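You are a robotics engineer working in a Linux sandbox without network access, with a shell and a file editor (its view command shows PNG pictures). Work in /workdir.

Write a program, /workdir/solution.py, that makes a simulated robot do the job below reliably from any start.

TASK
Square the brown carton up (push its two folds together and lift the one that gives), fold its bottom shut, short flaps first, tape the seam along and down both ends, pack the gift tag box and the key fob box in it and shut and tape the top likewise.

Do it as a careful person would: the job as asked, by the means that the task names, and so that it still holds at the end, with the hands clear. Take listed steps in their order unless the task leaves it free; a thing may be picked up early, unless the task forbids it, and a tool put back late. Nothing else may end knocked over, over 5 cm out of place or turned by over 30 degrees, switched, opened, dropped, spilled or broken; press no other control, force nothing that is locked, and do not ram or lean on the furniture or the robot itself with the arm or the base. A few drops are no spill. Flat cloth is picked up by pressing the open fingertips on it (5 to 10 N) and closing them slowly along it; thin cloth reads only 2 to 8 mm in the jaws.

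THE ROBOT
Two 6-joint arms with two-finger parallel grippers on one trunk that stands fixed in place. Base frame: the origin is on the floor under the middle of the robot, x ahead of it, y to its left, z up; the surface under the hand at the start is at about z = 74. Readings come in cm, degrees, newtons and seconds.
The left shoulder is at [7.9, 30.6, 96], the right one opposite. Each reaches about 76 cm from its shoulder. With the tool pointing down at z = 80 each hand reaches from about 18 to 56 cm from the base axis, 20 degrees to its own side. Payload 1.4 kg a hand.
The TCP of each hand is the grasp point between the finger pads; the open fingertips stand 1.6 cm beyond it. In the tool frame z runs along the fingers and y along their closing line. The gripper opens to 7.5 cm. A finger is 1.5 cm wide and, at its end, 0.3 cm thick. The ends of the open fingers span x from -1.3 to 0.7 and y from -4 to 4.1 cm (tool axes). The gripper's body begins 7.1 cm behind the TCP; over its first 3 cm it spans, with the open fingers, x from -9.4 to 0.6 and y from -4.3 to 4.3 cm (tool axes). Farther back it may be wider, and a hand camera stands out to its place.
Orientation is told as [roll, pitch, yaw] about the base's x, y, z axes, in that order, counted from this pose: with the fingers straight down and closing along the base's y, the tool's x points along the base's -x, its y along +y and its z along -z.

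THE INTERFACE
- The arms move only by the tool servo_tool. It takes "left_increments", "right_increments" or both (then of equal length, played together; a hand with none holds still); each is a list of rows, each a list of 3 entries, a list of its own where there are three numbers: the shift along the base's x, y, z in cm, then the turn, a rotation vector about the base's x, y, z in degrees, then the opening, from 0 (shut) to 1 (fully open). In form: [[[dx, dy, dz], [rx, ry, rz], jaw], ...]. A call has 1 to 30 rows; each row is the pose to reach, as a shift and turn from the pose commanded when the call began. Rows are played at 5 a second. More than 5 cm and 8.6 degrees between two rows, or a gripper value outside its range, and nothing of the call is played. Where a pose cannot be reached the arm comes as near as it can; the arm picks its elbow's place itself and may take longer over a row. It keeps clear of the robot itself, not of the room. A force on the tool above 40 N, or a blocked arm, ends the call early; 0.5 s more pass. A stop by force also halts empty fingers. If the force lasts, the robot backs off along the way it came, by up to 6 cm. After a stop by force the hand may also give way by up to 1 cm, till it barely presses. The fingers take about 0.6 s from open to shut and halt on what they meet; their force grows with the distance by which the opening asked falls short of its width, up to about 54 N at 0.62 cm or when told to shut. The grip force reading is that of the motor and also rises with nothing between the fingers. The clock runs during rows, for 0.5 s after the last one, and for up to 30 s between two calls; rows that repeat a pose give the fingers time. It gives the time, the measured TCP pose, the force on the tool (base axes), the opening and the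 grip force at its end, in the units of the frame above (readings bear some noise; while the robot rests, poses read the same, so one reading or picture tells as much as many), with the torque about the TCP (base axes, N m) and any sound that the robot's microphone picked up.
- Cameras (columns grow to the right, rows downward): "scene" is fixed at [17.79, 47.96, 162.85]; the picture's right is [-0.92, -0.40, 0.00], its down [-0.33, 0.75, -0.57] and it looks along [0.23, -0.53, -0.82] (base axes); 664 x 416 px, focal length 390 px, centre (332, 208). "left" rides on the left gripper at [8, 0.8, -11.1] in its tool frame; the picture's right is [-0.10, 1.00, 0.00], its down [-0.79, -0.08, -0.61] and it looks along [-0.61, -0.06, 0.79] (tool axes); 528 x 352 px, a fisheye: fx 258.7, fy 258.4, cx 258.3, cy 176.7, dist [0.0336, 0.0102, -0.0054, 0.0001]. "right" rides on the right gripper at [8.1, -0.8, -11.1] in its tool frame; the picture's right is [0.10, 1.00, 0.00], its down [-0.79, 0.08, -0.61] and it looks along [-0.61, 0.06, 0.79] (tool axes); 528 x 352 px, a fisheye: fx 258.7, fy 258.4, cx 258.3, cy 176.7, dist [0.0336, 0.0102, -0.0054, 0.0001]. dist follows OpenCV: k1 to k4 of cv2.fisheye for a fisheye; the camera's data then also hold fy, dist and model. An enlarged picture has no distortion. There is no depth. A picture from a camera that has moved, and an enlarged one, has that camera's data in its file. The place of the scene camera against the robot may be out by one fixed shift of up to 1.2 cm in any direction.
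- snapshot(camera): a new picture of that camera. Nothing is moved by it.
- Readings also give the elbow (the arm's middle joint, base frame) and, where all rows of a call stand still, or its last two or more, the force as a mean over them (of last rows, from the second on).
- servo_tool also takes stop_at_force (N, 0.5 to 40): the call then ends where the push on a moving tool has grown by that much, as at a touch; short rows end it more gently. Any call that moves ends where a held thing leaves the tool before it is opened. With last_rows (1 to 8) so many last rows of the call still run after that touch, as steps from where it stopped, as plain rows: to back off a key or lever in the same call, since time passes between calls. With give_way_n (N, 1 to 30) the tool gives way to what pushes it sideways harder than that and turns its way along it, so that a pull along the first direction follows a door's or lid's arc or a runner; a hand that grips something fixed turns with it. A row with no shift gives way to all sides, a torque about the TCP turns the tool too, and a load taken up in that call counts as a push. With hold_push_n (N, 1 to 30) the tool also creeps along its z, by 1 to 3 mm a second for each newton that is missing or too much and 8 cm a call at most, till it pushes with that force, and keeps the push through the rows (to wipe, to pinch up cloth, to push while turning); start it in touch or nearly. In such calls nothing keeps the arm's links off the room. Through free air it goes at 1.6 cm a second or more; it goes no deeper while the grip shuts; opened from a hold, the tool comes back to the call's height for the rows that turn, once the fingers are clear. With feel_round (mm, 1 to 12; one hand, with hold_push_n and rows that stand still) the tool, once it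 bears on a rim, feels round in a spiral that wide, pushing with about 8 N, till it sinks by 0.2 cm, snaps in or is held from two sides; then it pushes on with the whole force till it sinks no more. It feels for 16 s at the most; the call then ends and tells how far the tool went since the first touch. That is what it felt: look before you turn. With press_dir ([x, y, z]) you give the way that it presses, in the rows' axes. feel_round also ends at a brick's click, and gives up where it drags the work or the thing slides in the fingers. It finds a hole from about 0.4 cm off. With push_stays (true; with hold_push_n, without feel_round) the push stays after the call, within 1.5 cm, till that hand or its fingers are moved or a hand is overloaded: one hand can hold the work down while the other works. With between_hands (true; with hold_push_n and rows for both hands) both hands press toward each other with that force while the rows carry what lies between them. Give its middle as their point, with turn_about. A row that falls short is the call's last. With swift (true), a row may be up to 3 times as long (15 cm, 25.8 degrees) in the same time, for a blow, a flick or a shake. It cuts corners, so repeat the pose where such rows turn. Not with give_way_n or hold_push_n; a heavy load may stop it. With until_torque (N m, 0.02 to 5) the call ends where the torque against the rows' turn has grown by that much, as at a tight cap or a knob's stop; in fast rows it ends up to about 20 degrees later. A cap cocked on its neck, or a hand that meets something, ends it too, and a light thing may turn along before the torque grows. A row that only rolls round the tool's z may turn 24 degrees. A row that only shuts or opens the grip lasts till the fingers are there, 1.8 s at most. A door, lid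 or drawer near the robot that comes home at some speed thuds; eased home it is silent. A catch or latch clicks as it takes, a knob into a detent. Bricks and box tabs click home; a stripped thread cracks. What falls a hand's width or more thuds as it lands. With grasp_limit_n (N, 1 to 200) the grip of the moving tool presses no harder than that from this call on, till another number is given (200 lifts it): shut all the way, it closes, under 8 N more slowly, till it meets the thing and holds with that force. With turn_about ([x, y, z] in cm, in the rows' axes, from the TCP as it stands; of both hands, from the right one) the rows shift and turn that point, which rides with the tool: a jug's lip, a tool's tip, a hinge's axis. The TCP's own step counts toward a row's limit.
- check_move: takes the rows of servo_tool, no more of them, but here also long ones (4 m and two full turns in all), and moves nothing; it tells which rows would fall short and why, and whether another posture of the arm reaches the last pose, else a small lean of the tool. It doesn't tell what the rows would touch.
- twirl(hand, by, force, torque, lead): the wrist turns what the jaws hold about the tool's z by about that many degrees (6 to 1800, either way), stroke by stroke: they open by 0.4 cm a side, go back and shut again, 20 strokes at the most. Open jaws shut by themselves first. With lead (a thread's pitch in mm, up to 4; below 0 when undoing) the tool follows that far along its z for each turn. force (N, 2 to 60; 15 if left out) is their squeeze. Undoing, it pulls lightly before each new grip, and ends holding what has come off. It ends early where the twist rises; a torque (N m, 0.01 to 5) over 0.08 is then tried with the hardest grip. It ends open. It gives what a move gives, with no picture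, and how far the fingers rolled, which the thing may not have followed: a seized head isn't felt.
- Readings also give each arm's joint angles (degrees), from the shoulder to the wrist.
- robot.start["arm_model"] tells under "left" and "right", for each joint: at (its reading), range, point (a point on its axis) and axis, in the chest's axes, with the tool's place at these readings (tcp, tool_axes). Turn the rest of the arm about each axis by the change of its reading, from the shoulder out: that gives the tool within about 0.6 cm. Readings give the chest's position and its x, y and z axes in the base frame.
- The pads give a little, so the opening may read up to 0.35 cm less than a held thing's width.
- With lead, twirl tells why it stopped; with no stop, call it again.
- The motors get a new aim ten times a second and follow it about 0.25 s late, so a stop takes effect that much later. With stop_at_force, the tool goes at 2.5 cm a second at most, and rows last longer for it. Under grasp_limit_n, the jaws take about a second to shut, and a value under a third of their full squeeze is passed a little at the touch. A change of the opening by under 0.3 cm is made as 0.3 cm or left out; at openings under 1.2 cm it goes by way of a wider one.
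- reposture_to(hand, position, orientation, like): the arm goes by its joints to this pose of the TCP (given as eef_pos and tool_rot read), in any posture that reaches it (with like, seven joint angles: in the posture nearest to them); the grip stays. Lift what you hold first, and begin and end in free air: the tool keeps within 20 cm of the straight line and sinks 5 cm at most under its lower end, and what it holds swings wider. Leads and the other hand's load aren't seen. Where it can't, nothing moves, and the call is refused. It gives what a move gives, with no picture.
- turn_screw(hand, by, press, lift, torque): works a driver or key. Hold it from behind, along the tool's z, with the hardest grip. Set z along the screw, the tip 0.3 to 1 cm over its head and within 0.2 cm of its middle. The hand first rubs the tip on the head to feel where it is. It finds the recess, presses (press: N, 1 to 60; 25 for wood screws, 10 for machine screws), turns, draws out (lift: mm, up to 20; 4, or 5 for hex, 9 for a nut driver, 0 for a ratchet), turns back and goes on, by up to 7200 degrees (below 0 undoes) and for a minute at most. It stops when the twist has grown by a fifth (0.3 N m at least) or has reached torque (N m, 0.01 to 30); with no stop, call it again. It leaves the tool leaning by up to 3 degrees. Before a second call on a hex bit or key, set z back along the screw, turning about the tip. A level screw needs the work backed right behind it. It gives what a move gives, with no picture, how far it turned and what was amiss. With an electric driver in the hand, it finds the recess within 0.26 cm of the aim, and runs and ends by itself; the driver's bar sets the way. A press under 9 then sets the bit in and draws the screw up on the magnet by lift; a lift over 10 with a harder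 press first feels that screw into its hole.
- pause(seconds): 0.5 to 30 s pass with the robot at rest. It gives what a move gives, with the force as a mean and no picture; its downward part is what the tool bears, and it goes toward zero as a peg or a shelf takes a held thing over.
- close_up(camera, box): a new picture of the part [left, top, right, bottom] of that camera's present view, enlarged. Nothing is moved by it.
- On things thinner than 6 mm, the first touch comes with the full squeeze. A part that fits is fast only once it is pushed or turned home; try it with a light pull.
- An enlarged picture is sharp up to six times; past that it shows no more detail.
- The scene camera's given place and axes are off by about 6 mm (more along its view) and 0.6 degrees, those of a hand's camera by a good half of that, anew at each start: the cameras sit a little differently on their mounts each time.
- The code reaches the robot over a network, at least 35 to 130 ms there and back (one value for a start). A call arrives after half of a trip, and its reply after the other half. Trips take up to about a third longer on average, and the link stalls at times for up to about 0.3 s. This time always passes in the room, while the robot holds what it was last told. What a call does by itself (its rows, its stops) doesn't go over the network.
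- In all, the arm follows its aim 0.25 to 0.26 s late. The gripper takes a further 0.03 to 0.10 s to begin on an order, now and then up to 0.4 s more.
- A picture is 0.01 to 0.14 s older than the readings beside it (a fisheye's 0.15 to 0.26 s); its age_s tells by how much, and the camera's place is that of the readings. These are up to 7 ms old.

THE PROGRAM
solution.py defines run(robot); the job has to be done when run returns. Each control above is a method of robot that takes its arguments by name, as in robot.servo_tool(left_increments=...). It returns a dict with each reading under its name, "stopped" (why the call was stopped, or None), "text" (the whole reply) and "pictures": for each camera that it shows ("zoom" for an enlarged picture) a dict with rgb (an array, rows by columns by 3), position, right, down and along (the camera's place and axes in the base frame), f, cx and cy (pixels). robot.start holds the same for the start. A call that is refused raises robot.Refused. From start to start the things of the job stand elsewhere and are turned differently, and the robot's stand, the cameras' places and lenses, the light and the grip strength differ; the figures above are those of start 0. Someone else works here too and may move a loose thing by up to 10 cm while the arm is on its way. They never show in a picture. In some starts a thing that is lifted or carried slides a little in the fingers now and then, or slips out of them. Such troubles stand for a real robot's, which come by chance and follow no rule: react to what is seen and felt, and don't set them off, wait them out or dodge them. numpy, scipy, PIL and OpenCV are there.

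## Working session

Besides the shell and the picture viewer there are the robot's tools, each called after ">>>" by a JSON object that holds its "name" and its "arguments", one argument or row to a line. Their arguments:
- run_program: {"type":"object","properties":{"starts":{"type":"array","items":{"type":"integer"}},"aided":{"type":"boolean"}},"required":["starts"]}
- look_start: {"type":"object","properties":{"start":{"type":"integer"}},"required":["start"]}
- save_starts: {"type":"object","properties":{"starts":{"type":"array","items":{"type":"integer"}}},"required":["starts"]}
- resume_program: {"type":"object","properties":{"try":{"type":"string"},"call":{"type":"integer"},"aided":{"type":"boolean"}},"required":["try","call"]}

Start 0 reads:
t: 0.0
left_eef_pos: [30.13, 39.15, 97.69]
left_tool_rot: [0.6, 0.4, 0.1]
left_force: [-0.2, -0.4, 0.3]
left_ft_torque: [-0.01, 0.04, -0.01]
left_finger_gap: 7.5
left_grip_force: 0.0
left_joint angles: [-17.4, 6.1, 0.0, 98.9, 75.1, 90.7, -17.3]
left_elbow: [10.6, 31.41, 122.21]
right_eef_pos: [27.98, -27.88, 102.48]
right_tool_rot: [0.3, -0.1, 0.0]
right_force: [-0.2, 0.6, -0.1]
right_ft_torque: [0.01, -0.04, 0.01]
right_finger_gap: 7.5
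right_grip_force: 0.2
right_joint angles: [4.4, -1.1, 0.0, 95.4, 85.5, 89.8, 4.5]
right_elbow: [7.48, -29.9, 122.42]
chest position: [0.0, -0.0, 96.0]
chest axes: [[1.0, 0.0, 0.0], [0.0, 1.0, 0.0], [0.0, 0.0, 1.0]]
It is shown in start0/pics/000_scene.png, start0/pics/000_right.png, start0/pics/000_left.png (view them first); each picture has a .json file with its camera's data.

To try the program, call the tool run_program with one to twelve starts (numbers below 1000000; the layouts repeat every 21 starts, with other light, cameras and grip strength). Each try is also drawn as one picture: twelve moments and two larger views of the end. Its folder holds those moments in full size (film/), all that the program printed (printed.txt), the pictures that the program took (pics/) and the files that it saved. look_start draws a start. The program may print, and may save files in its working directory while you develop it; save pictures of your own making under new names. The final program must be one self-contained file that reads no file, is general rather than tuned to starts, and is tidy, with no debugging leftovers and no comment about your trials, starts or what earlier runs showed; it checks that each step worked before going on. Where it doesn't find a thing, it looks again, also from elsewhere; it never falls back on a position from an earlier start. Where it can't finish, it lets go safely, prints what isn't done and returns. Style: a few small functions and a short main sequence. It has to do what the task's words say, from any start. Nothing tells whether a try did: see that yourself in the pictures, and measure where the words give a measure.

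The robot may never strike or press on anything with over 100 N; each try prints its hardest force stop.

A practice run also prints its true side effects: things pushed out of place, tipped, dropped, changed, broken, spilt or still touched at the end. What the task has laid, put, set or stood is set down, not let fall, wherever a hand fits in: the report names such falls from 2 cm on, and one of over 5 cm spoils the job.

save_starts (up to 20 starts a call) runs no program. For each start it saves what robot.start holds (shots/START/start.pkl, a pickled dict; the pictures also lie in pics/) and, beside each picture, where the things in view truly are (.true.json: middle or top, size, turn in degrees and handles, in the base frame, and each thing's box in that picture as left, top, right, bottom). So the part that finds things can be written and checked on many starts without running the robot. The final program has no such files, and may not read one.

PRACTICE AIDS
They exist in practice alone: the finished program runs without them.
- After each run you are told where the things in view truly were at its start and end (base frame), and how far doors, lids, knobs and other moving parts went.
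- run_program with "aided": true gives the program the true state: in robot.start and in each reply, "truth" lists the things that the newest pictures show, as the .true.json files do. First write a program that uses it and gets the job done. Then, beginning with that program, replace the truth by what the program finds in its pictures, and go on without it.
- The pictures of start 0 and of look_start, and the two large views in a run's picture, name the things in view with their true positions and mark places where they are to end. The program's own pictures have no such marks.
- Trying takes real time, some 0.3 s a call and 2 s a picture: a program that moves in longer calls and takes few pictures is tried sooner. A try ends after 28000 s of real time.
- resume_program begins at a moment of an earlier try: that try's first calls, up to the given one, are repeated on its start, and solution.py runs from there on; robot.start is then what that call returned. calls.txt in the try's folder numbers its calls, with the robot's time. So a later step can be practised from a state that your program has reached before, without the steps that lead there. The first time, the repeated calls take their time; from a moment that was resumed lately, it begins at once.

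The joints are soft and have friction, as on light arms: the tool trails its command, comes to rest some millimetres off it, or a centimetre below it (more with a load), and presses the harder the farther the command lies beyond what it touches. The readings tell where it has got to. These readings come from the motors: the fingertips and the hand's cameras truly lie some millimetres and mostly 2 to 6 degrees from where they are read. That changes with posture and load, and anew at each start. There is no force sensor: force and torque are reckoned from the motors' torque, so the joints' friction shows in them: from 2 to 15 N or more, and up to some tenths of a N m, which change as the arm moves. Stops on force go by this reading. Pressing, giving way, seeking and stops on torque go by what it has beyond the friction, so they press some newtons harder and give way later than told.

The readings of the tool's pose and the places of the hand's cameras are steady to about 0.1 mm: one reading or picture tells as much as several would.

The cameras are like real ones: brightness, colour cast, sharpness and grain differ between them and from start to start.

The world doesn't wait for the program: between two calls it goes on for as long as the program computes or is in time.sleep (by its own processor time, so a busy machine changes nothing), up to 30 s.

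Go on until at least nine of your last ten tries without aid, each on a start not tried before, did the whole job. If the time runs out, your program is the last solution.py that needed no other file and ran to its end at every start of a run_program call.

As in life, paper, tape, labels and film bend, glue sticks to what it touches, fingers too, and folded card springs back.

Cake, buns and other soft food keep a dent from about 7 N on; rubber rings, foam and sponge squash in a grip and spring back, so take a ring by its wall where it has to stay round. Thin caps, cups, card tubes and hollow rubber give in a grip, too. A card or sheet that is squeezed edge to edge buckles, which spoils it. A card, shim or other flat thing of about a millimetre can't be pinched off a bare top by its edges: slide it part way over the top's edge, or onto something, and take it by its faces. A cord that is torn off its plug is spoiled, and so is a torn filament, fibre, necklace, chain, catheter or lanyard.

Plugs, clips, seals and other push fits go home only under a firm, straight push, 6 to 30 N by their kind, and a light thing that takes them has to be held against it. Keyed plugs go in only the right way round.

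```bash
cd /workdir; ls -laR . | head -50; cat start0/pics/*.json; nproc; free -g; python3 -V; pip list 2>/dev/null
```

```text
.:
total 16
drwxr-xr-x  4 agent agent 4096 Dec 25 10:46 .
drwxr-xr-x 22 root  root  4096 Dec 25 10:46 ..
drwxr-xr-x  2 agent agent 4096 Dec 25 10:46 pics
drwxr-xr-x  3 agent agent 4096 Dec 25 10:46 start0

./pics:
total 8
drwxr-xr-x 2 agent agent 4096 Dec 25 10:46 .
drwxr-xr-x 4 agent agent 4096 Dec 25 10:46 ..

./start0:
total 12
drwxr-xr-x 3 agent agent 4096 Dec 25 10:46 .
drwxr-xr-x 4 agent agent 4096 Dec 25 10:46 ..
drwxr-xr-x 2 agent agent 4096 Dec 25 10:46 pics

./start0/pics:
total 928
drwxr-xr-x 2 agent agent   4096 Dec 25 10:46 .
drwxr-xr-x 3 agent agent   4096 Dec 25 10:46 ..
-rw-r--r-- 1 agent agent    271 Jan  1  1970 000_left.json
-rw-r--r-- 1 agent agent 256156 Jan  1  1970 000_left.png
-rw-r--r-- 1 agent agent    273 Jan  1  1970 000_right.json
-rw-r--r-- 1 agent agent 297004 Jan  1  1970 000_right.png
-rw-r--r-- 1 agent agent    195 Jan  1  1970 000_scene.json
-rw-r--r-- 1 agent agent 371078 Jan  1  1970 000_scene.png
{"position": [22.16, 39.79, 108.92], "right": [0.0963, 0.9953, 0.0107], "down": [0.7919, -0.0831, 0.605], "along": [0.603, -0.0497, -0.7962], "f": 258.7, "cx": 258.3, "cy": 176.7, "fy": 258.4, "dist": [0.0336, 0.0102, -0.0054, 0.0001], "model": "fisheye", "age_s": 0.185}{"position": [19.88, -28.76, 113.54], "right": [-0.0971, 0.9953, 0.0045], "down": [0.7864, 0.0739, 0.6134], "along": [0.6101, 0.0631, -0.7898], "f": 258.7, "cx": 258.3, "cy": 176.7, "fy": 258.4, "dist": [0.0336, 0.0102, -0.0054, 0.0001], "model": "fisheye", "age_s": 0.223}{"position": [17.79, 47.96, 162.85], "right": [-0.9164, -0.4002, 0.0], "down": [-0.3275, 0.7497, -0.575], "along": [0.2301, -0.527, -0.8181], "f": 390.2, "cx": 332.0, "cy": 208.0,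 "age_s": 0.066}2
               total        used        free      shared  buff/cache   available
Mem:               3           0           3           0           0           3
Swap:              0           0           0
Python 3.13.15
```

View /workdir/start0/pics/000_scene.png

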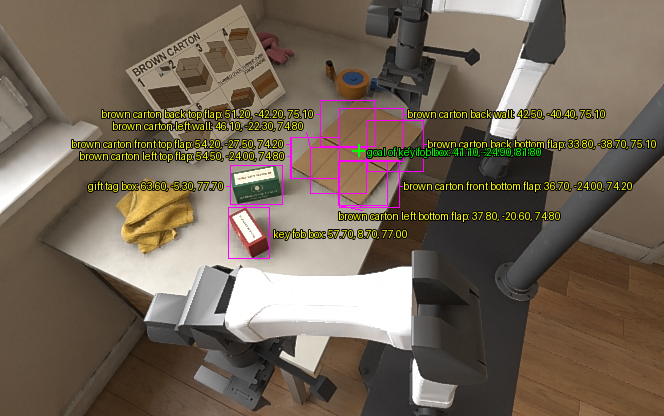

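View /workdir/start0/pics/000_right.png

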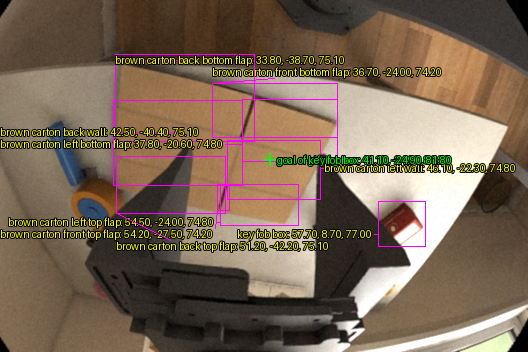

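View /workdir/start0/pics/000_left.png

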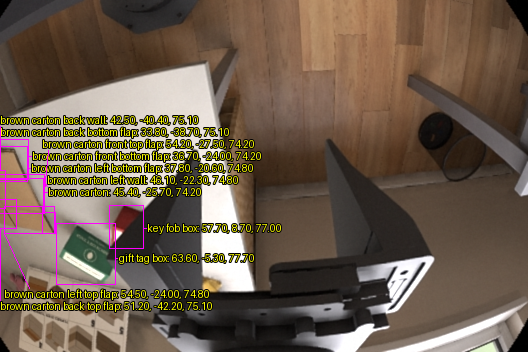

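>>> {"name": "save_starts", "arguments": {
  "starts": [0,1,2,3,4,5,6,7,8,9,10,11,12,13,14,15,16,17,18,19]
}}

```text
shots/0: start.pkl, pics/000_scene.true.json, pics/000_right.true.json, pics/000_left.true.json
shots/1: start.pkl, pics/000_scene.true.json, pics/000_right.true.json, pics/000_left.true.json
shots/2: start.pkl, pics/000_scene.true.json, pics/000_right.true.json, pics/000_left.true.json
shots/3: start.pkl, pics/000_scene.true.json, pics/000_right.true.json, pics/000_left.true.json
shots/4: start.pkl, pics/000_scene.true.json, pics/000_right.true.json, pics/000_left.true.json
shots/5: start.pkl, pics/000_scene.true.json, pics/000_right.true.json, pics/000_left.true.json
shots/6: start.pkl, pics/000_scene.true.json, pics/000_right.true.json, pics/000_left.true.json
shots/7: start.pkl, pics/000_scene.true.json, pics/000_right.true.json, pics/000_left.true.json
shots/8: start.pkl, pics/000_scene.true.json, pics/000_right.true.json, pics/000_left.true.json
shots/9: start.pkl, pics/000_scene.true.json, pics/000_right.true.json, pics/000_left.true.json
shots/10: start.pkl, pics/000_scene.true.json, pics/000_right.true.json, pics/000_left.true.json
shots/11: start.pkl, pics/000_scene.true.json, pics/000_right.true.json, pics/000_left.true.json
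shots/12: start.pkl, pics/000_scene.true.json, pics/000_right.true.json, pics/000_left.true.json
shots/13: start.pkl, pics/000_scene.true.json, pics/000_right.true.json, pics/000_left.true.json
shots/14: start.pkl, pics/000_scene.true.json, pics/000_right.true.json, pics/000_left.true.json
shots/15: start.pkl, pics/000_scene.true.json, pics/000_right.true.json, pics/000_left.true.json
shots/16: start.pkl, pics/000_scene.true.json, pics/000_right.true.json, pics/000_left.true.json
shots/17: start.pkl, pics/000_scene.true.json, pics/000_right.true.json, pics/000_left.true.json
shots/18: start.pkl, pics/000_scene.true.json, pics/000_right.true.json, pics/000_left.true.json
shots/19: start.pkl, pics/000_scene.true.json, pics/000_right.true.json, pics/000_left.true.json
```

>>> {"name": "look_start", "arguments": {
  "start": 1
}}

```text
t: 0.0
left_eef_pos: [28.53, 42.36, 97.49]
left_tool_rot: [0.5, 0.4, 0.0]
left_force: [0.0, -0.2, -0.2]
left_ft_torque: [-0.01, 0.02, -0.03]
left_finger_gap: 7.51
left_grip_force: 0.1
left_joint angles: [-24.3, 5.3, 0.0, 100.2, 74.5, 90.6, -24.3]
left_elbow: [10.09, 31.82, 122.29]
right_eef_pos: [22.91, -49.43, 97.8]
right_tool_rot: [-0.5, 0.1, 0.0]
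right_force: [-0.1, -0.1, 0.2]
right_ft_torque: [-0.02, -0.01, 0.0]
right_finger_gap: 7.51
right_grip_force: 0.0
right_joint angles: [-42.1, 3.2, 0.0, 101.7, 74.7, 90.4, -42.1]
right_elbow: [8.59, -32.29, 122.39]
chest position: [0.01, 0.01, 96.0]
chest axes: [[1.0, 0.0, 0.0], [0.0, 1.0, 0.0], [0.0, 0.0, 1.0]]
pictures: runs/002_start1/pics/000_scene.png, runs/002_start1/pics/000_right.png, runs/002_start1/pics/000_left.png
```

```bash
cd /workdir; cat shots/0/pics/000_scene.true.json | python3 -m json.tool --compact | head -c 6000; echo; python3 -c "
import pickle
s=pickle.load(open('shots/0/start.pkl','rb'))
for k,v in s.items():
    if k=='pictures':
        for c,p in v.items(): print(c,{a:(b if a!='rgb' else b.shape) for a,b in p.items()})
    else: print(k,':',v)
"; python3 -c "import numpy, scipy, cv2, PIL; print(numpy.__version__, scipy.__version__, cv2.__version__, PIL.__version__)"; python3 -c "import matplotlib; print(matplotlib.__version__)"; python3 -c "import mujoco"; which gcc g++ cc
```

```text
{"time_s":0.0,"things":[{"name":"brown carton","centre":[45.4,-25.7,74.2],"size":[22.0,10.1,0.4],"yaw":-101.0,"tilt":0,"foot_top_z":[74.0,74.3]},{"name":"gift tag box","centre":[63.6,-5.3,77.7],"size":[5.2,12.5,7.5],"yaw":-51.0,"tilt":0,"foot_top_z":[74.0,81.5],"box":[230,165,282,204]},{"name":"brown carton inside","top":[41.1,-24.9,81.8],"size":[20.8,13.8],"yaw":-101.0},{"name":"key fob box","centre":[57.7,8.7,77.0],"size":[5.0,11.0,6.0],"yaw":59.0,"tilt":0,"foot_top_z":[74.0,80.0],"box":[228,207,269,258]},{"name":"brown carton front bottom flap","centre":[36.7,-24.0,74.2],"handles":[[34.5,-19.9,74.2]],"moves":"turns","axis":[0.2,0.98,0.0],"pivot":[40.5,-24.8,74.2],"now":0.0,"shut_open":[90.0,0.0],"box":[339,160,399,207]},{"name":"brown carton back bottom flap","centre":[33.8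,-38.7,75.1],"handles":[[30.2,-41.6,75.1]],"moves":"turns","axis":[-0.2,-0.98,0.0],"pivot":[37.5,-39.5,75.1],"now":0.0,"shut_open":[90.0,0.0],"box":[367,120,423,171]},{"name":"brown carton left bottom flap","centre":[37.8,-20.6,74.8],"handles":[[34.4,-22.4,74.9]],"moves":"turns","axis":[-0.2,-0.98,0.03],"pivot":[41.5,-21.4,74.8],"now":0.0,"shut_open":[90.0,0.0],"box":[338,161,387,205]},{"name":"brown carton back wall","centre":[42.5,-40.4,75.1],"moves":"turns","axis":[-0.98,0.2,0.0],"pivot":[40.3,-51.2,74.9],"now":178.0,"shut_open":[90.0,0.0],"box":[339,108,403,161]},{"name":"brown carton left wall","centre":[46.1,-22.3,74.8],"moves":"turns","axis":[-0.98,0.2,0.0],"pivot":[44.7,-29.7,74.9],"now":2.0,"shut_open":[90.0,0.0],"box":[310,147,366,193]},{"name":"brown carton left top flap","centre":[54.5,-24.0,74.8],"handles":[[57.4,-24.6,74.8]],"moves":"turns","axis":[0.2,0.98,-0.03],"pivot":[50.7,-23.2,74.8],"now":0.0,"shut_open":[90.0,0.0],"box":[291,137,339,178]},{"name":"brown carton front top flap","centre":[54.2,-27.5,74.2],"handles":[[57.1,-28.1,74.2]],"moves":"turns","axis":[-0.2,-0.98,0.0],"pivot":[50.4,-26.7,74.2],"now":0.0,"shut_open":[90.0,0.0],"box":[290,137,339,178]},{"name":"brown carton back top flap","centre":[51.2,-42.2,75.1],"handles":[[54.1,-42.8,75.1]],"moves":"turns","axis":[0.2,0.98,0.0],"pivot":[47.5,-41.4,75.1],"now":0.0,"shut_open":[90.0,0.0],"box":[320,100,375,146]}]}

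stopped : None
text : t: 0.0
left_eef_pos: [30.13, 39.15, 97.69]
left_tool_rot: [0.6, 0.4, 0.1]
left_force: [-0.2, -0.4, 0.3]
left_ft_torque: [-0.01, 0.04, -0.01]
left_finger_gap: 7.5
left_grip_force: 0.0
left_joint angles: [-17.4, 6.1, 0.0, 98.9, 75.1, 90.7, -17.3]
left_elbow: [10.6, 31.41, 122.21]
right_eef_pos: [27.98, -27.88, 102.48]
right_tool_rot: [0.3, -0.1, 0.0]
right_force: [-0.2, 0.6, -0.1]
right_ft_torque: [0.01, -0.04, 0.01]
right_finger_gap: 7.5
right_grip_force: 0.2
right_joint angles: [4.4, -1.1, 0.0, 95.4, 85.5, 89.8, 4.5]
right_elbow: [7.48, -29.9, 122.42]
chest position: [0.0, -0.0, 96.0]
chest axes: [[1.0, 0.0, 0.0], [0.0, 1.0, 0.0], [0.0, 0.0, 1.0]]
t : 0.0
left_eef_pos : [30.13, 39.15, 97.69]
left_tool_rot : [0.6, 0.4, 0.1]
left_force : [-0.2, -0.4, 0.3]
left_ft_torque : [-0.01, 0.04, -0.01]
left_finger_gap : 7.5
left_grip_force : 0.0
left_joint angles : [-17.4, 6.1, 0.0, 98.9, 75.1, 90.7, -17.3]
left_elbow : [10.6, 31.41, 122.21]
right_eef_pos : [27.98, -27.88, 102.48]
right_tool_rot : [0.3, -0.1, 0.0]
right_force : [-0.2, 0.6, -0.1]
right_ft_torque : [0.01, -0.04, 0.01]
right_finger_gap : 7.5
right_grip_force : 0.2
right_joint angles : [4.4, -1.1, 0.0, 95.4, 85.5, 89.8, 4.5]
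right_elbow : [7.48, -29.9, 122.42]
chest position : [0.0, -0.0, 96.0]
chest axes : [[1.0, 0.0, 0.0], [0.0, 1.0, 0.0], [0.0, 0.0, 1.0]]
scene {'position': array([ 17.79,  47.96, 162.85]), 'right': array([-0.9164, -0.4002,  0.    ]), 'down': array([-0.3275,  0.7497, -0.575 ]), 'along': array([ 0.2301, -0.527 , -0.8181]), 'f': 390.2, 'cx': 332.0, 'cy': 208.0, 'age_s': 0.066, 'rgb': (416, 664, 3)}
right {'position': array([ 19.88, -28.76, 113.54]), 'right': array([-0.0971,  0.9953,  0.0045]), 'down': array([0.7864, 0.0739, 0.6134]), 'along': array([ 0.6101,  0.0631, -0.7898]), 'f': 258.7, 'cx': 258.3, 'cy': 176.7, 'fy': 258.4, 'dist': array([ 0.0336,  0.0102, -0.0054,  0.0001]), 'model': 'fisheye', 'age_s': 0.223, 'rgb': (352, 528, 3)}
left {'position': array([ 22.16,  39.79, 108.92]), 'right': array([0.0963, 0.9953, 0.0107]), 'down': array([ 0.7919, -0.0831,  0.605 ]), 'along': array([ 0.603 , -0.0497, -0.7962]), 'f': 258.7, 'cx': 258.3, 'cy': 176.7, 'fy': 258.4, 'dist': array([ 0.0336,  0.0102, -0.0054,  0.0001]), 'model': 'fisheye', 'age_s': 0.185, 'rgb': (352, 528, 3)}
arm_model : {'left': {'at': [-17.4, 6.14, 0.0, 98.89, 75.14, 90.73, -17.32], 'range': [[-148.0, 173.0], [-88.0, 118.0], [0.0, 0.0], [2.0, 175.0], [-88.0, 88.0], [2.0, 178.0], [-118.0, 118.0]], 'point': [[6.0, 30.0, -4.09], [7.91, 30.6, 0.0], [7.91, 30.6, 0.0], [10.6, 31.44, 26.25], [34.67, 38.98, 25.69], [38.41, 40.16, 18.28], [34.62, 39.02, 14.76]], 'axis': [[0.0, 0.0, -1.0], [-0.2991, 0.9542, 0.0], [0.0, 0.0, 0.0], [-0.2991, 0.9542, 0.0], [-0.2991, 0.9542, 0.0], [0.9542, 0.2991, -0.0031], [0.0068, -0.0113, 0.9999]], 'slides': [False, False, False, False, False, False, False], 'tcp': [30.13, 39.16, 1.69], 'tool_axes': [[-1.0, -0.0014, 0.0068], [-0.0013, 0.9999, 0.0113], [-0.0068, 0.0113, -0.9999]]}, 'right':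 {'at': [4.44, -1.09, 0.0, 95.39, 85.53, 89.76, 4.48], 'range': [[-148.0, 173.0], [-88.0, 118.0], [0.0, 0.0], [2.0, 175.0], [-88.0, 88.0], [2.0, 178.0], [-118.0, 118.0]], 'point': [[6.0, -30.0, -4.09], [7.99, -29.84, 0.0], [7.99, -29.84, 0.0], [7.49, -29.88, 26.4], [32.3, -27.95, 30.54], [36.26, -27.65, 23.15], [32.33, -27.94, 19.61]], 'axis': [[0.0, 0.0, 1.0], [-0.0774, 0.997, 0.0], [0.0, 0.0, 0.0], [-0.0774, 0.997, 0.0], [-0.0774, 0.997, 0.0], [-0.997, -0.0774, -0.0029], [0.0026, 0.0044, -1.0]], 'slides': [False, False, False, False, False, False, False], 'tcp': [27.97, -27.88, 6.5], 'tool_axes': [[-1.0, 0.0007, -0.0026], [0.0007, 1.0, 0.0044], [0.0026, 0.0044, -1.0]]}}
2.3.5 1.16.1 4.12.0 12.3.0Traceback (most recent call last):
  File "<string>", line 1, in <module>
    import matplotlib; print(matplotlib.__version__)
    ^^^^^^^^^^^^^^^^^
ModuleNotFoundError: No module named 'matplotlib'
which: no gcc in (/usr/local/sbin:/usr/local/bin:/usr/sbin:/usr/bin:/sbin:/bin)
which: no g++ in (/usr/local/sbin:/usr/local/bin:/usr/sbin:/usr/bin:/sbin:/bin)
which: no cc in (/usr/local/sbin:/usr/local/bin:/usr/sbin:/usr/bin:/sbin:/bin)
```

View /workdir/runs/002_start1/pics/000_scene.png

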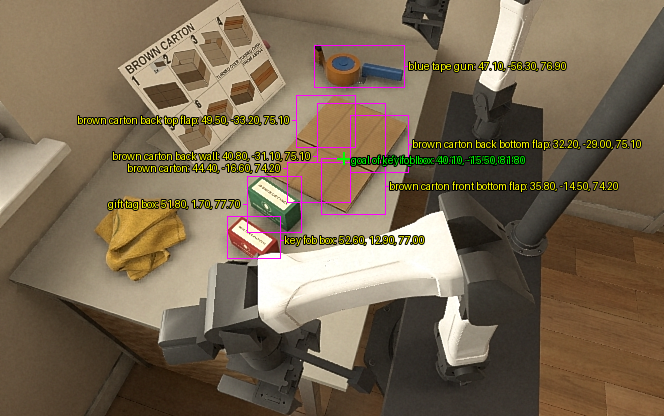

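```bash
cd /workdir; cat > solution.py <<'EOF'
def run(robot):
    r = robot.close_up(camera="scene", box=[110, 0, 290, 155])
    print(r["text"])
    r = robot.close_up(camera="scene", box=[120, 10, 220, 90])
    r = robot.close_up(camera="scene", box=[180, 0, 280, 90])
    r = robot.close_up(camera="scene", box=[140, 70, 240, 155])
    r = robot.close_up(camera="scene", box=[190, 50, 290, 130])
    r = robot.close_up(camera="scene", box=[305, 30, 415, 100])
    r = robot.close_up(camera="scene", box=[270, 85, 420, 220])
    print(r["text"])
    print({k:(v if k!='rgb' else v.shape) for k,v in r['pictures']['zoom'].items()})
    print(robot.start.get('truth'))
    print([a for a in dir(robot) if not a.startswith('_')])
EOF
python3 - <<'EOF'
import json,glob
for s in range(20):
    d={}
    for c in ['scene','right','left']:
        for t in json.load(open(f'/workdir/shots/{s}/pics/000_{c}.true.json'))['things']:
            d[t['name']]=t
    print(s)
    for n,t in d.items():
        if 'flap' in n or 'wall' in n: continue
        print('   ',{k:v for k,v in t.items() if k!='box'})
EOF
```

```text
0
    {'name': 'brown carton', 'centre': [45.4, -25.7, 74.2], 'size': [22.0, 10.1, 0.4], 'yaw': -101.0, 'tilt': 0, 'foot_top_z': [74.0, 74.3]}
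    {'name': 'gift tag box', 'centre': [63.6, -5.3, 77.7], 'size': [5.2, 12.5, 7.5], 'yaw': -51.0, 'tilt': 0, 'foot_top_z': [74.0, 81.5]}
    {'name': 'brown carton inside', 'top': [41.1, -24.9, 81.8], 'size': [20.8, 13.8], 'yaw': -101.0}
    {'name': 'key fob box', 'centre': [57.7, 8.7, 77.0], 'size': [5.0, 11.0, 6.0], 'yaw': 59.0, 'tilt': 0, 'foot_top_z': [74.0, 80.0]}
1
    {'name': 'brown carton', 'centre': [44.4, -16.6, 74.2], 'size': [22.0, 10.1, 0.4], 'yaw': -104.0, 'tilt': 0, 'foot_top_z': [74.0, 74.3]}
    {'name': 'gift tag box', 'centre': [51.8, 1.7, 77.7], 'size': [5.2, 12.5, 7.5], 'yaw': 69.0, 'tilt': 0, 'foot_top_z': [74.0, 81.5]}
    {'name': 'brown carton inside', 'top': [40.1, -15.5, 81.8], 'size': [20.8, 13.8], 'yaw': -104.0}
    {'name': 'key fob box', 'centre': [52.6, 12.9, 77.0], 'size': [5.0, 11.0, 6.0], 'yaw': -109.0, 'tilt': 0, 'foot_top_z': [74.0, 80.0]}
    {'name': 'blue tape gun', 'centre': [47.1, -56.3, 76.9], 'size': [30.7, 12.5, 5.8], 'yaw': 0.0, 'tilt': 0, 'foot_top_z': [74.0, 79.8], 'handles': [[37.7, -58.1, 76.9]]}
2
    {'name': 'brown carton', 'centre': [52.4, -11.4, 74.2], 'size': [22.0, 10.1, 0.4], 'yaw': -90.0, 'tilt': 0, 'foot_top_z': [74.0, 74.3]}
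    {'name': 'gift tag box', 'centre': [65.0, 11.3, 77.7], 'size': [5.2, 12.5, 7.5], 'yaw': -63.0, 'tilt': 0, 'foot_top_z': [74.0, 81.5]}
    {'name': 'brown carton inside', 'top': [48.0, -11.4, 81.8], 'size': [20.8, 13.8], 'yaw': -90.0}
    {'name': 'key fob box', 'centre': [49.6, 19.3, 77.0], 'size': [5.0, 11.0, 6.0], 'yaw': -171.0, 'tilt': 0, 'foot_top_z': [74.0, 80.0]}
3
    {'name': 'brown carton', 'centre': [48.5, -6.5, 74.2], 'size': [22.0, 10.1, 0.4], 'yaw': -76.0, 'tilt': 0, 'foot_top_z': [74.0, 74.3]}
    {'name': 'gift tag box', 'centre': [51.5, 14.9, 77.7], 'size': [5.2, 12.5, 7.5], 'yaw': 88.0, 'tilt': 0, 'foot_top_z': [74.0, 81.5]}
    {'name': 'brown carton inside', 'top': [44.2, -7.5, 81.8], 'size': [20.8, 13.8], 'yaw': -76.0}
    {'name': 'key fob box', 'centre': [45.7, 25.8, 77.0], 'size': [5.0, 11.0, 6.0], 'yaw': -95.0, 'tilt': 0, 'foot_top_z': [74.0, 80.0]}
    {'name': 'blue tape gun', 'centre': [54.3, -45.0, 76.9], 'size': [30.7, 12.5, 5.8], 'yaw': 16.0, 'tilt': 0, 'foot_top_z': [74.0, 79.8], 'handles': [[45.8, -49.3, 76.9]]}
4
    {'name': 'brown carton', 'centre': [46.0, -15.9, 74.2], 'size': [22.0, 10.1, 0.4], 'yaw': -81.0, 'tilt': 0, 'foot_top_z': [74.0, 74.3]}
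    {'name': 'gift tag box', 'centre': [52.9, 2.1, 77.7], 'size': [5.2, 12.5, 7.5], 'yaw': -98.0, 'tilt': 0, 'foot_top_z': [74.0, 81.5]}
    {'name': 'brown carton inside', 'top': [41.6, -16.5, 81.8], 'size': [20.8, 13.8], 'yaw': -81.0}
    {'name': 'key fob box', 'centre': [57.4, 15.0, 77.0], 'size': [5.0, 11.0, 6.0], 'yaw': 171.0, 'tilt': 0, 'foot_top_z': [74.0, 80.0]}
5
    {'name': 'gift tag box', 'centre': [51.6, -2.6, 77.7], 'size': [5.2, 12.5, 7.5], 'yaw': 21.0, 'tilt': 0, 'foot_top_z': [74.0, 81.5]}
    {'name': 'brown carton inside', 'top': [52.7, -24.6, 81.8], 'size': [20.8, 13.8], 'yaw': -117.0}
    {'name': 'key fob box', 'centre': [54.5, 11.8, 77.0], 'size': [5.0, 11.0, 6.0], 'yaw': -142.0, 'tilt': 0, 'foot_top_z': [74.0, 80.0]}
6
    {'name': 'brown carton', 'centre': [51.2, -11.2, 74.2], 'size': [22.0, 10.1, 0.4], 'yaw': -90.0, 'tilt': 0, 'foot_top_z': [74.0, 74.3]}
    {'name': 'gift tag box', 'centre': [60.7, 9.0, 77.7], 'size': [5.2, 12.5, 7.5], 'yaw': -160.0, 'tilt': 0, 'foot_top_z': [74.0, 81.5]}
    {'name': 'brown carton inside', 'top': [46.7, -11.2, 81.8], 'size': [20.8, 13.8], 'yaw': -90.0}
    {'name': 'key fob box', 'centre': [51.6, 20.3, 77.0], 'size': [5.0, 11.0, 6.0], 'yaw': -180.0, 'tilt': 0, 'foot_top_z': [74.0, 80.0]}
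    {'name': 'blue tape gun', 'centre': [52.2, -50.2, 76.9], 'size': [30.7, 12.5, 5.8], 'yaw': 0.0, 'tilt': 0, 'foot_top_z': [74.0, 79.8], 'handles': [[42.8, -51.9, 76.9]]}
7
    {'name': 'brown carton', 'centre': [53.6, -9.2, 74.2], 'size': [22.0, 10.1, 0.4], 'yaw': -95.0, 'tilt': 0, 'foot_top_z': [74.0, 74.3]}
    {'name': 'gift tag box', 'centre': [53.3, 11.4, 77.7], 'size': [5.2, 12.5, 7.5], 'yaw': -111.0, 'tilt': 0, 'foot_top_z': [74.0, 81.5]}
    {'name': 'brown carton inside', 'top': [49.1, -8.8, 81.8], 'size': [20.8, 13.8], 'yaw': -95.0}
    {'name': 'key fob box', 'centre': [44.0, 24.4, 77.0], 'size': [5.0, 11.0, 6.0], 'yaw': 152.0, 'tilt': 0, 'foot_top_z': [74.0, 80.0]}
    {'name': 'blue tape gun', 'centre': [49.0, -44.9, 76.9], 'size': [30.7, 12.5, 5.8], 'yaw': -18.0, 'tilt': 0, 'foot_top_z': [74.0, 79.8], 'handles': [[39.6, -43.7, 76.9]]}
8
    {'name': 'brown carton', 'centre': [55.9, -33.8, 74.2], 'size': [22.0, 10.1, 0.4], 'yaw': -107.0, 'tilt': 0, 'foot_top_z': [74.0, 74.3]}
    {'name': 'gift tag box', 'centre': [62.0, -7.2, 77.7], 'size': [5.2, 12.5, 7.5], 'yaw': -52.0, 'tilt': 0, 'foot_top_z': [74.0, 81.5]}
    {'name': 'brown carton inside', 'top': [51.6, -32.5, 81.8], 'size': [20.8, 13.8], 'yaw': -107.0}
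    {'name': 'key fob box', 'centre': [50.9, 6.1, 77.0], 'size': [5.0, 11.0, 6.0], 'yaw': 172.0, 'tilt': 0, 'foot_top_z': [74.0, 80.0]}
9
    {'name': 'brown carton', 'centre': [49.3, -11.2, 74.2], 'size': [22.0, 10.1, 0.4], 'yaw': -78.0, 'tilt': 0, 'foot_top_z': [74.0, 74.3]}
    {'name': 'gift tag box', 'centre': [54.9, 7.3, 77.7], 'size': [5.2, 12.5, 7.5], 'yaw': 107.0, 'tilt': 0, 'foot_top_z': [74.0, 81.5]}
    {'name': 'brown carton inside', 'top': [45.0, -12.1, 81.8], 'size': [20.8, 13.8], 'yaw': -78.0}
    {'name': 'key fob box', 'centre': [53.9, 21.0, 77.0], 'size': [5.0, 11.0, 6.0], 'yaw': 62.0, 'tilt': 0, 'foot_top_z': [74.0, 80.0]}
10
    {'name': 'brown carton', 'centre': [45.4, -6.0, 74.2], 'size': [22.0, 10.1, 0.4], 'yaw': -45.0, 'tilt': 0, 'foot_top_z': [74.0, 74.3]}
    {'name': 'gift tag box', 'centre': [55.5, 14.9, 77.7], 'size': [5.2, 12.5, 7.5], 'yaw': -72.0, 'tilt': 0, 'foot_top_z': [74.0, 81.5]}
    {'name': 'brown carton inside', 'top': [42.3, -9.1, 81.8], 'size': [20.8, 13.8], 'yaw': -45.0}
    {'name': 'key fob box', 'centre': [39.4, 26.7, 77.0], 'size': [5.0, 11.0, 6.0], 'yaw': 91.0, 'tilt': 0, 'foot_top_z': [74.0, 80.0]}
11
    {'name': 'brown carton', 'centre': [45.8, -21.6, 74.2], 'size': [22.0, 10.1, 0.4], 'yaw': -86.0, 'tilt': 0, 'foot_top_z': [74.0, 74.3]}
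    {'name': 'gift tag box', 'centre': [51.4, -4.2, 77.7], 'size': [5.2, 12.5, 7.5], 'yaw': -108.0, 'tilt': 0, 'foot_top_z': [74.0, 81.5]}
    {'name': 'brown carton inside', 'top': [41.4, -21.9, 81.8], 'size': [20.8, 13.8], 'yaw': -86.0}
    {'name': 'key fob box', 'centre': [52.7, 10.5, 77.0], 'size': [5.0, 11.0, 6.0], 'yaw': 145.0, 'tilt': 0, 'foot_top_z': [74.0, 80.0]}
12
    {'name': 'brown carton', 'centre': [47.9, -15.3, 74.2], 'size': [22.0, 10.1, 0.4], 'yaw': -79.0, 'tilt': 0, 'foot_top_z': [74.0, 74.3]}
    {'name': 'gift tag box', 'centre': [63.3, -0.5, 77.7], 'size': [5.2, 12.5, 7.5], 'yaw': 82.0, 'tilt': 0, 'foot_top_z': [74.0, 81.5]}
    {'name': 'brown carton inside', 'top': [43.6, -16.1, 81.8], 'size': [20.8, 13.8], 'yaw': -79.0}
    {'name': 'key fob box', 'centre': [51.3, 10.9, 77.0], 'size': [5.0, 11.0, 6.0], 'yaw': -20.0, 'tilt': 0, 'foot_top_z': [74.0, 80.0]}
13
    {'name': 'brown carton', 'centre': [45.3, -11.9, 74.2], 'size': [22.0, 10.1, 0.4], 'yaw': -90.0, 'tilt': 0, 'foot_top_z': [74.0, 74.3]}
    {'name': 'gift tag box', 'centre': [62.5, 8.4, 77.7], 'size': [5.2, 12.5, 7.5], 'yaw': -69.0, 'tilt': 0, 'foot_top_z': [74.0, 81.5]}
    {'name': 'brown carton inside', 'top': [40.9, -11.9, 81.8], 'size': [20.8, 13.8], 'yaw': -90.0}
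    {'name': 'key fob box', 'centre': [48.1, 21.5, 77.0], 'size': [5.0, 11.0, 6.0], 'yaw': -135.0, 'tilt': 0, 'foot_top_z': [74.0, 80.0]}
    {'name': 'blue tape gun', 'centre': [59.5, -46.9, 76.9], 'size': [30.7, 12.5, 5.8], 'yaw': -22.0, 'tilt': 0, 'foot_top_z': [74.0, 79.8], 'handles': [[50.1, -44.9, 76.9]]}
14
    {'name': 'brown carton', 'centre': [53.4, -17.6, 74.2], 'size': [22.0, 10.1, 0.4], 'yaw': -114.0, 'tilt': 0, 'foot_top_z': [74.0, 74.3]}
    {'name': 'gift tag box', 'centre': [58.2, 3.5, 77.7], 'size': [5.2, 12.5, 7.5], 'yaw': -94.0, 'tilt': 0, 'foot_top_z': [74.0, 81.5]}
    {'name': 'brown carton inside', 'top': [49.4, -15.8, 81.8], 'size': [20.8, 13.8], 'yaw': -114.0}
    {'name': 'key fob box', 'centre': [60.5, 15.1, 77.0], 'size': [5.0, 11.0, 6.0], 'yaw': 65.0, 'tilt': 0, 'foot_top_z': [74.0, 80.0]}
    {'name': 'blue tape gun', 'centre': [56.0, -55.1, 76.9], 'size': [30.7, 12.5, 5.8], 'yaw': 25.0, 'tilt': 0, 'foot_top_z': [74.0, 79.8], 'handles': [[48.3, -60.6, 76.9]]}
15
    {'name': 'brown carton', 'centre': [46.3, -16.1, 74.2], 'size': [22.0, 10.1, 0.4], 'yaw': -107.0, 'tilt': 0, 'foot_top_z': [74.0, 74.3]}
    {'name': 'gift tag box', 'centre': [55.7, 4.8, 77.7], 'size': [5.2, 12.5, 7.5], 'yaw': -92.0, 'tilt': 0, 'foot_top_z': [74.0, 81.5]}
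    {'name': 'brown carton inside', 'top': [42.1, -14.8, 81.8], 'size': [20.8, 13.8], 'yaw': -107.0}
    {'name': 'key fob box', 'centre': [57.9, 16.3, 77.0], 'size': [5.0, 11.0, 6.0], 'yaw': -48.0, 'tilt': 0, 'foot_top_z': [74.0, 80.0]}
    {'name': 'blue tape gun', 'centre': [55.5, -56.7, 76.9], 'size': [30.7, 12.5, 5.8], 'yaw': 8.0, 'tilt': 0, 'foot_top_z': [74.0, 79.8], 'handles': [[46.4, -59.6, 76.9]]}
16
    {'name': 'brown carton', 'centre': [39.5, -4.8, 74.2], 'size': [22.0, 10.1, 0.4], 'yaw': -89.0, 'tilt': 0, 'foot_top_z': [74.0, 74.3]}
    {'name': 'gift tag box', 'centre': [51.8, 11.9, 77.7], 'size': [5.2, 12.5, 7.5], 'yaw': -81.0, 'tilt': 0, 'foot_top_z': [74.0, 81.5]}
    {'name': 'brown carton inside', 'top': [35.0, -4.8, 81.8], 'size': [20.8, 13.8], 'yaw': -89.0}
    {'name': 'key fob box', 'centre': [34.3, 26.5, 77.0], 'size': [5.0, 11.0, 6.0], 'yaw': -155.0, 'tilt': 0, 'foot_top_z': [74.0, 80.0]}
    {'name': 'blue tape gun', 'centre': [43.1, -43.8, 76.9], 'size': [30.7, 12.5, 5.8], 'yaw': 17.0, 'tilt': 0, 'foot_top_z': [74.0, 79.8], 'handles': [[34.7, -48.2, 76.9]]}
17
    {'name': 'brown carton', 'centre': [47.9, -5.7, 74.2], 'size': [22.0, 10.1, 0.4], 'yaw': -85.0, 'tilt': 0, 'foot_top_z': [74.0, 74.3]}
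    {'name': 'gift tag box', 'centre': [53.7, 12.8, 77.7], 'size': [5.2, 12.5, 7.5], 'yaw': -113.0, 'tilt': 0, 'foot_top_z': [74.0, 81.5]}
    {'name': 'brown carton inside', 'top': [43.4, -6.2, 81.8], 'size': [20.8, 13.8], 'yaw': -85.0}
    {'name': 'key fob box', 'centre': [55.2, 25.8, 77.0], 'size': [5.0, 11.0, 6.0], 'yaw': -150.0, 'tilt': 0, 'foot_top_z': [74.0, 80.0]}
18
    {'name': 'brown carton', 'centre': [47.7, -9.4, 74.2], 'size': [22.0, 10.1, 0.4], 'yaw': -93.0, 'tilt': 0, 'foot_top_z': [74.0, 74.3]}
    {'name': 'gift tag box', 'centre': [58.6, 9.8, 77.7], 'size': [5.2, 12.5, 7.5], 'yaw': 88.0, 'tilt': 0, 'foot_top_z': [74.0, 81.5]}
    {'name': 'brown carton inside', 'top': [43.2, -9.1, 81.8], 'size': [20.8, 13.8], 'yaw': -93.0}
    {'name': 'key fob box', 'centre': [41.9, 20.6, 77.0], 'size': [5.0, 11.0, 6.0], 'yaw': -88.0, 'tilt': 0, 'foot_top_z': [74.0, 80.0]}
19
    {'name': 'brown carton', 'centre': [46.3, -16.8, 74.2], 'size': [22.0, 10.1, 0.4], 'yaw': -88.0, 'tilt': 0, 'foot_top_z': [74.0, 74.3]}
    {'name': 'gift tag box', 'centre': [57.0, 0.8, 77.7], 'size': [5.2, 12.5, 7.5], 'yaw': -85.0, 'tilt': 0, 'foot_top_z': [74.0, 81.5]}
    {'name': 'brown carton inside', 'top': [41.9, -17.0, 81.8], 'size': [20.8, 13.8], 'yaw': -88.0}
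    {'name': 'key fob box', 'centre': [49.4, 13.2, 77.0], 'size': [5.0, 11.0, 6.0], 'yaw': 4.0, 'tilt': 0, 'foot_top_z': [74.0, 80.0]}
```

>>> {"name": "run_program", "arguments": {
  "starts": [1],
  "aided": true
}}

```text
start 1: the program ran to its end; ended at 1 s after 7 calls; force stops 0; side effects: none; picture: runs/003_start1/film.png
truly, at the start (base frame, cm): brown carton middle [44.4, -16.6, 74.2], turned -104.0 degrees; gift tag box middle [51.8, 1.7, 77.7], turned 69.0 degrees; brown carton inside top [40.1, -15.5, 81.8], turned -104.0 degrees; key fob box middle [52.6, 12.9, 77.0], turned -109.0 degrees; brown carton right bottom flap middle [31.8, -32.5, 74.4], turned to -0.0 degrees (shut 90.0, open 0.0); brown carton back bottom flap middle [32.2, -29.0, 75.1], turned to 0.0 degrees (shut 90.0, open 0.0); brown carton back wall middle [40.8, -31.1, 75.1], turned to 178.0 degrees (shut 90.0, open 0.0); blue tape gun middle [47.1, -56.3, 76.9], turned 0.0 degrees; brown carton back top flap middle [49.5, -33.2, 75.1], turned to 0.0 degrees (shut 90.0, open 0.0); brown carton front bottom flap middle [35.8, -14.5, 74.2], turned to 0.0 degrees (shut 90.0, open 0.0)
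truly, at the end (base frame, cm): brown carton middle [44.4, -16.6, 74.2], turned -104.0 degrees; gift tag box middle [51.8, 1.7, 77.7], turned 69.0 degrees; brown carton inside top [40.1, -15.5, 81.8], turned -104.0 degrees; key fob box middle [52.6, 12.9, 77.0], turned -109.0 degrees; brown carton right bottom flap middle [31.8, -32.5, 74.4], turned to -0.0 degrees (shut 90.0, open 0.0); brown carton back bottom flap middle [32.2, -29.0, 75.1], turned to 0.0 degrees (shut 90.0, open 0.0); brown carton back wall middle [40.8, -31.1, 75.1], turned to 178.0 degrees (shut 90.0, open 0.0); blue tape gun middle [47.1, -56.3, 76.9], turned 0.0 degrees; brown carton back top flap middle [49.5, -33.2, 75.1], turned to 0.0 degrees (shut 90.0, open 0.0); brown carton front bottom flap middle [35.8, -14.5, 74.2], turned to 0.0 degrees (shut 90.0, open 0.0)
truly, parts that move: brown carton right bottom flap turns from 90 (shut) to 0 (open) degrees: -0 at the start, -0 to -0 on the way, -0 at the end; brown carton back bottom flap turns from 90 (shut) to 0 (open) degrees: 0 at the start, 0 to 0 on the way, 0 at the end; brown carton back wall turns from 90 (shut) to 0 (open) degrees: 178 at the start, 178 to 178 on the way, 178 at the end; brown carton back top flap turns from 90 (shut) to 0 (open) degrees: 0 at the start, 0 to 0 on the way, 0 at the end; brown carton front bottom flap turns from 90 (shut) to 0 (open) degrees: 0 at the start, 0 to 0 on the way, 0 at the end
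2.68 times; it has an f, cx and cy of its own
3.08 times; it has an f, cx and cy of its own
{'position': array([ 21.32,  56.05, 161.41]), 'right': array([-0.9542, -0.299 ,  0.    ]), 'down': array([-0.2406,  0.7678, -0.5938]), 'along': array([ 0.1776, -0.5666, -0.8046]), 'f': 1280.2, 'cx': 291.9, 'cy': 379.0, 'age_s': 0.111, 'rgb': (416, 664, 3)}
[{'name': 'brown carton', 'centre': [44.4, -16.6, 74.2], 'size': [22.0, 10.1, 0.4], 'yaw': -104.0, 'tilt': 0, 'foot_top_z': [74.0, 74.3]}, {'name': 'gift tag box', 'centre': [51.8, 1.7, 77.7], 'size': [5.2, 12.5, 7.5], 'yaw': 69.0, 'tilt': 0, 'foot_top_z': [74.0, 81.5]}, {'name': 'brown carton inside', 'top': [40.1, -15.5, 81.8], 'size': [20.8, 13.8], 'yaw': -104.0}, {'name': 'key fob box', 'centre': [52.6, 12.9, 77.0], 'size': [5.0, 11.0, 6.0], 'yaw': -109.0, 'tilt': 0, 'foot_top_z': [74.0, 80.0]}, {'name': 'brown carton right bottom flap', 'centre': [31.8, -32.5, 74.4], 'handles': [[29.4, -29.5, 74.4]], 'moves': 'turns', 'axis': [0.24, 0.97, -0.03], 'pivot': [35.5, -33.4, 74.4], 'now': -0.0, 'shut_open': [90.0, 0.0]}, {'name': 'brown carton back bottom flap', 'centre': [32.2, -29.0, 75.1], 'handles': [[28.5, -31.8, 75.1]], 'moves': 'turns', 'axis': [-0.24, -0.97, 0.0], 'pivot': [35.9, -29.9, 75.1], 'now': 0.0, 'shut_open': [90.0, 0.0]}, {'name': 'brown carton back wall', 'centre': [40.8, -31.1, 75.1], 'moves': 'turns', 'axis': [-0.97, 0.24, 0.0], 'pivot': [38.2, -41.8, 74.9], 'now': 178.0, 'shut_open': [90.0, 0.0]}, {'name': 'blue tape gun', 'centre': [47.1, -56.3, 76.9], 'size': [30.7, 12.5, 5.8], 'yaw': 0.0, 'tilt': 0, 'foot_top_z': [74.0, 79.8], 'handles': [[37.7, -58.1, 76.9]]}, {'name': 'brown carton back top flap', 'centre': [49.5, -33.2, 75.1], 'handles': [[52.4, -33.9, 75.1]], 'moves': 'turns', 'axis': [0.24, 0.97, 0.0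], 'pivot': [45.8, -32.3, 75.1], 'now': 0.0, 'shut_open': [90.0, 0.0]}, {'name': 'brown carton front bottom flap', 'centre': [35.8, -14.5, 74.2], 'handles': [[33.7, -10.3, 74.2]], 'moves': 'turns', 'axis': [0.24, 0.97, 0.0], 'pivot': [39.5, -15.4, 74.2], 'now': 0.0, 'shut_open': [90.0, 0.0]}]
['Refused', 'start']
```

```bash
cd /workdir; ls -R runs/003_start1; cat runs/003_start1/calls.txt
```

```text
runs/003_start1:
calls.txt
film
film.png
pics
printed.txt
solution.py

runs/003_start1/film:
00_0s.png
01_0s.png
02_0s.png
03_0s.png
04_0s.png
05_0s.png
06_1s.png
07_1s.png
08_1s.png
09_1s.png
10_1s.png
11_1s.png

runs/003_start1/pics:
000_left.json
000_left.png
000_right.json
000_right.png
000_scene.json
000_scene.png
001_zoom.json
001_zoom.png
002_zoom.json
002_zoom.png
003_zoom.json
003_zoom.png
004_zoom.json
004_zoom.png
005_zoom.json
005_zoom.png
006_zoom.json
006_zoom.png
007_zoom.json
007_zoom.png
1 0.1 s close_up
2 0.1 s close_up
3 0.2 s close_up
4 0.2 s close_up
5 0.3 s close_up
6 0.3 s close_up
7 0.4 s close_up
```

View /workdir/runs/003_start1/film.png

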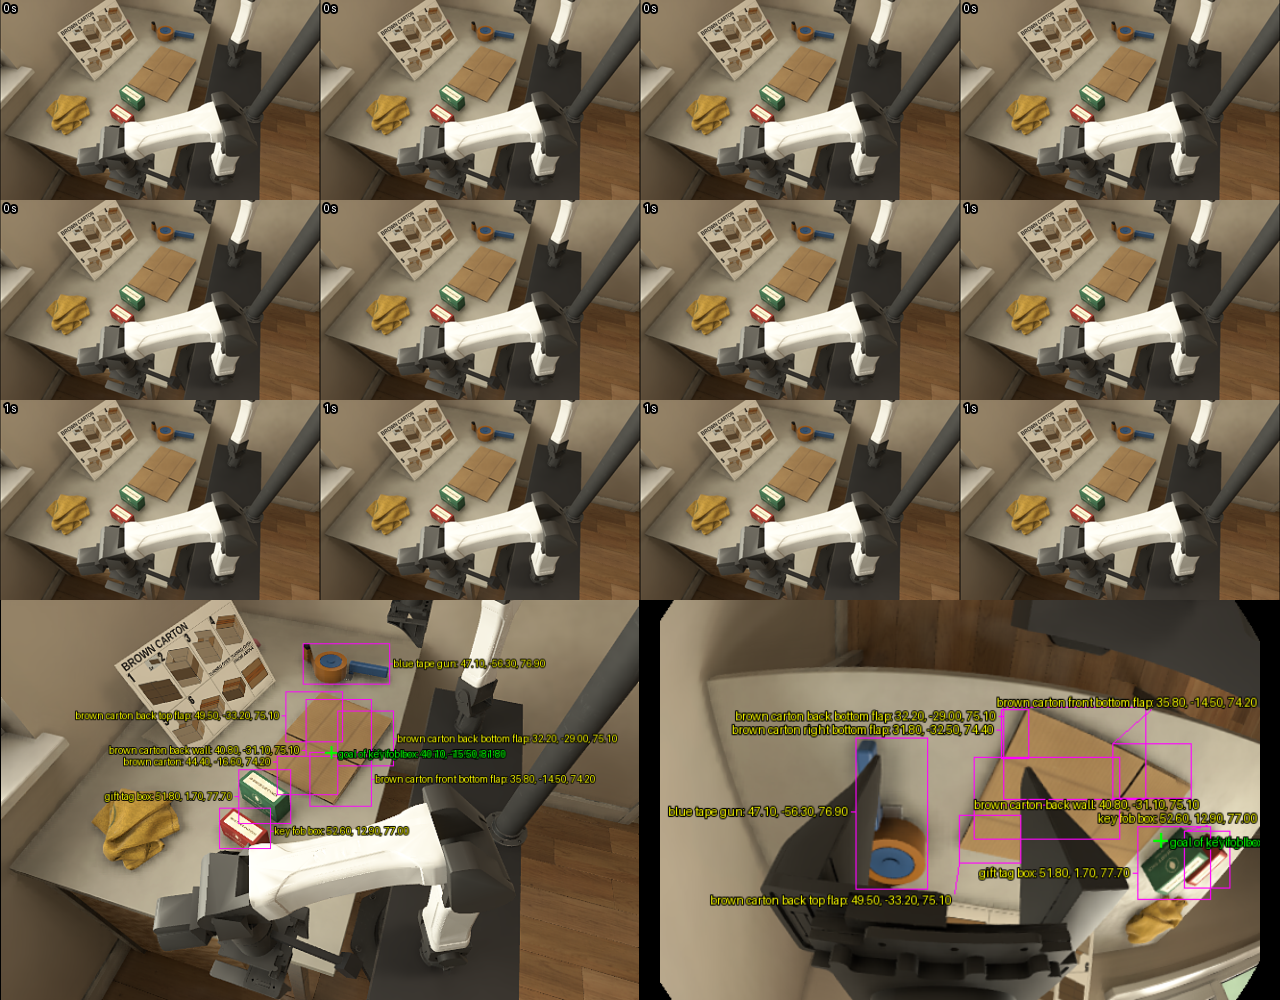

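View /workdir/runs/003_start1/pics/001_zoom.png

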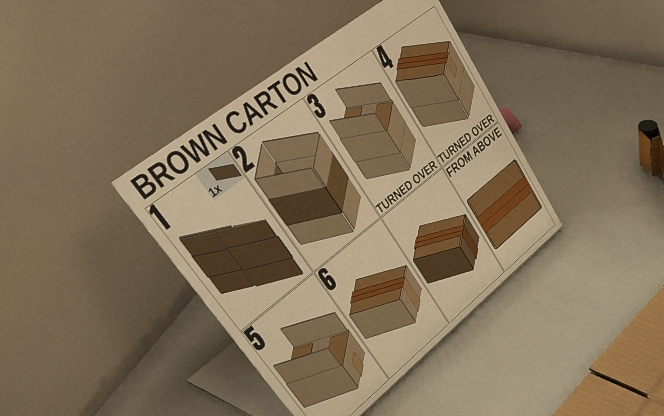

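```bash
cd /workdir; mkdir -p tmp; cat > mont.py <<'EOF'
import sys
from PIL import Image, ImageDraw
def mont(files, out, cols=2, scale=1.0, label=True):
    ims=[Image.open(f).convert('RGB') for f in files]
    ims=[im.resize((int(im.width*scale),int(im.height*scale)),Image.LANCZOS) for im in ims]
    w=max(i.width for i in ims); h=max(i.height for i in ims)
    rows=(len(ims)+cols-1)//cols
    M=Image.new('RGB',(w*cols,h*rows))
    d=ImageDraw.Draw(M)
    for k,im in enumerate(ims):
        M.paste(im,((k%cols)*w,(k//cols)*h))
        if label:
            t='/'.join(files[k].split('/')[-3::2])
            d.rectangle([(k%cols)*w,(k//cols)*h,(k%cols)*w+6*len(t)+4,(k//cols)*h+12],fill=(0,0,0))
            d.text(((k%cols)*w+2,(k//cols)*h),t,fill=(255,255,0))
    M.save(out)
if __name__=='__main__':
    mont(sys.argv[4:],sys.argv[1],int(sys.argv[2]),float(sys.argv[3]))
EOF
python3 mont.py tmp/m.png 2 1 runs/003_start1/pics/00[2-7]_zoom.png
```

```text
(no output)
```

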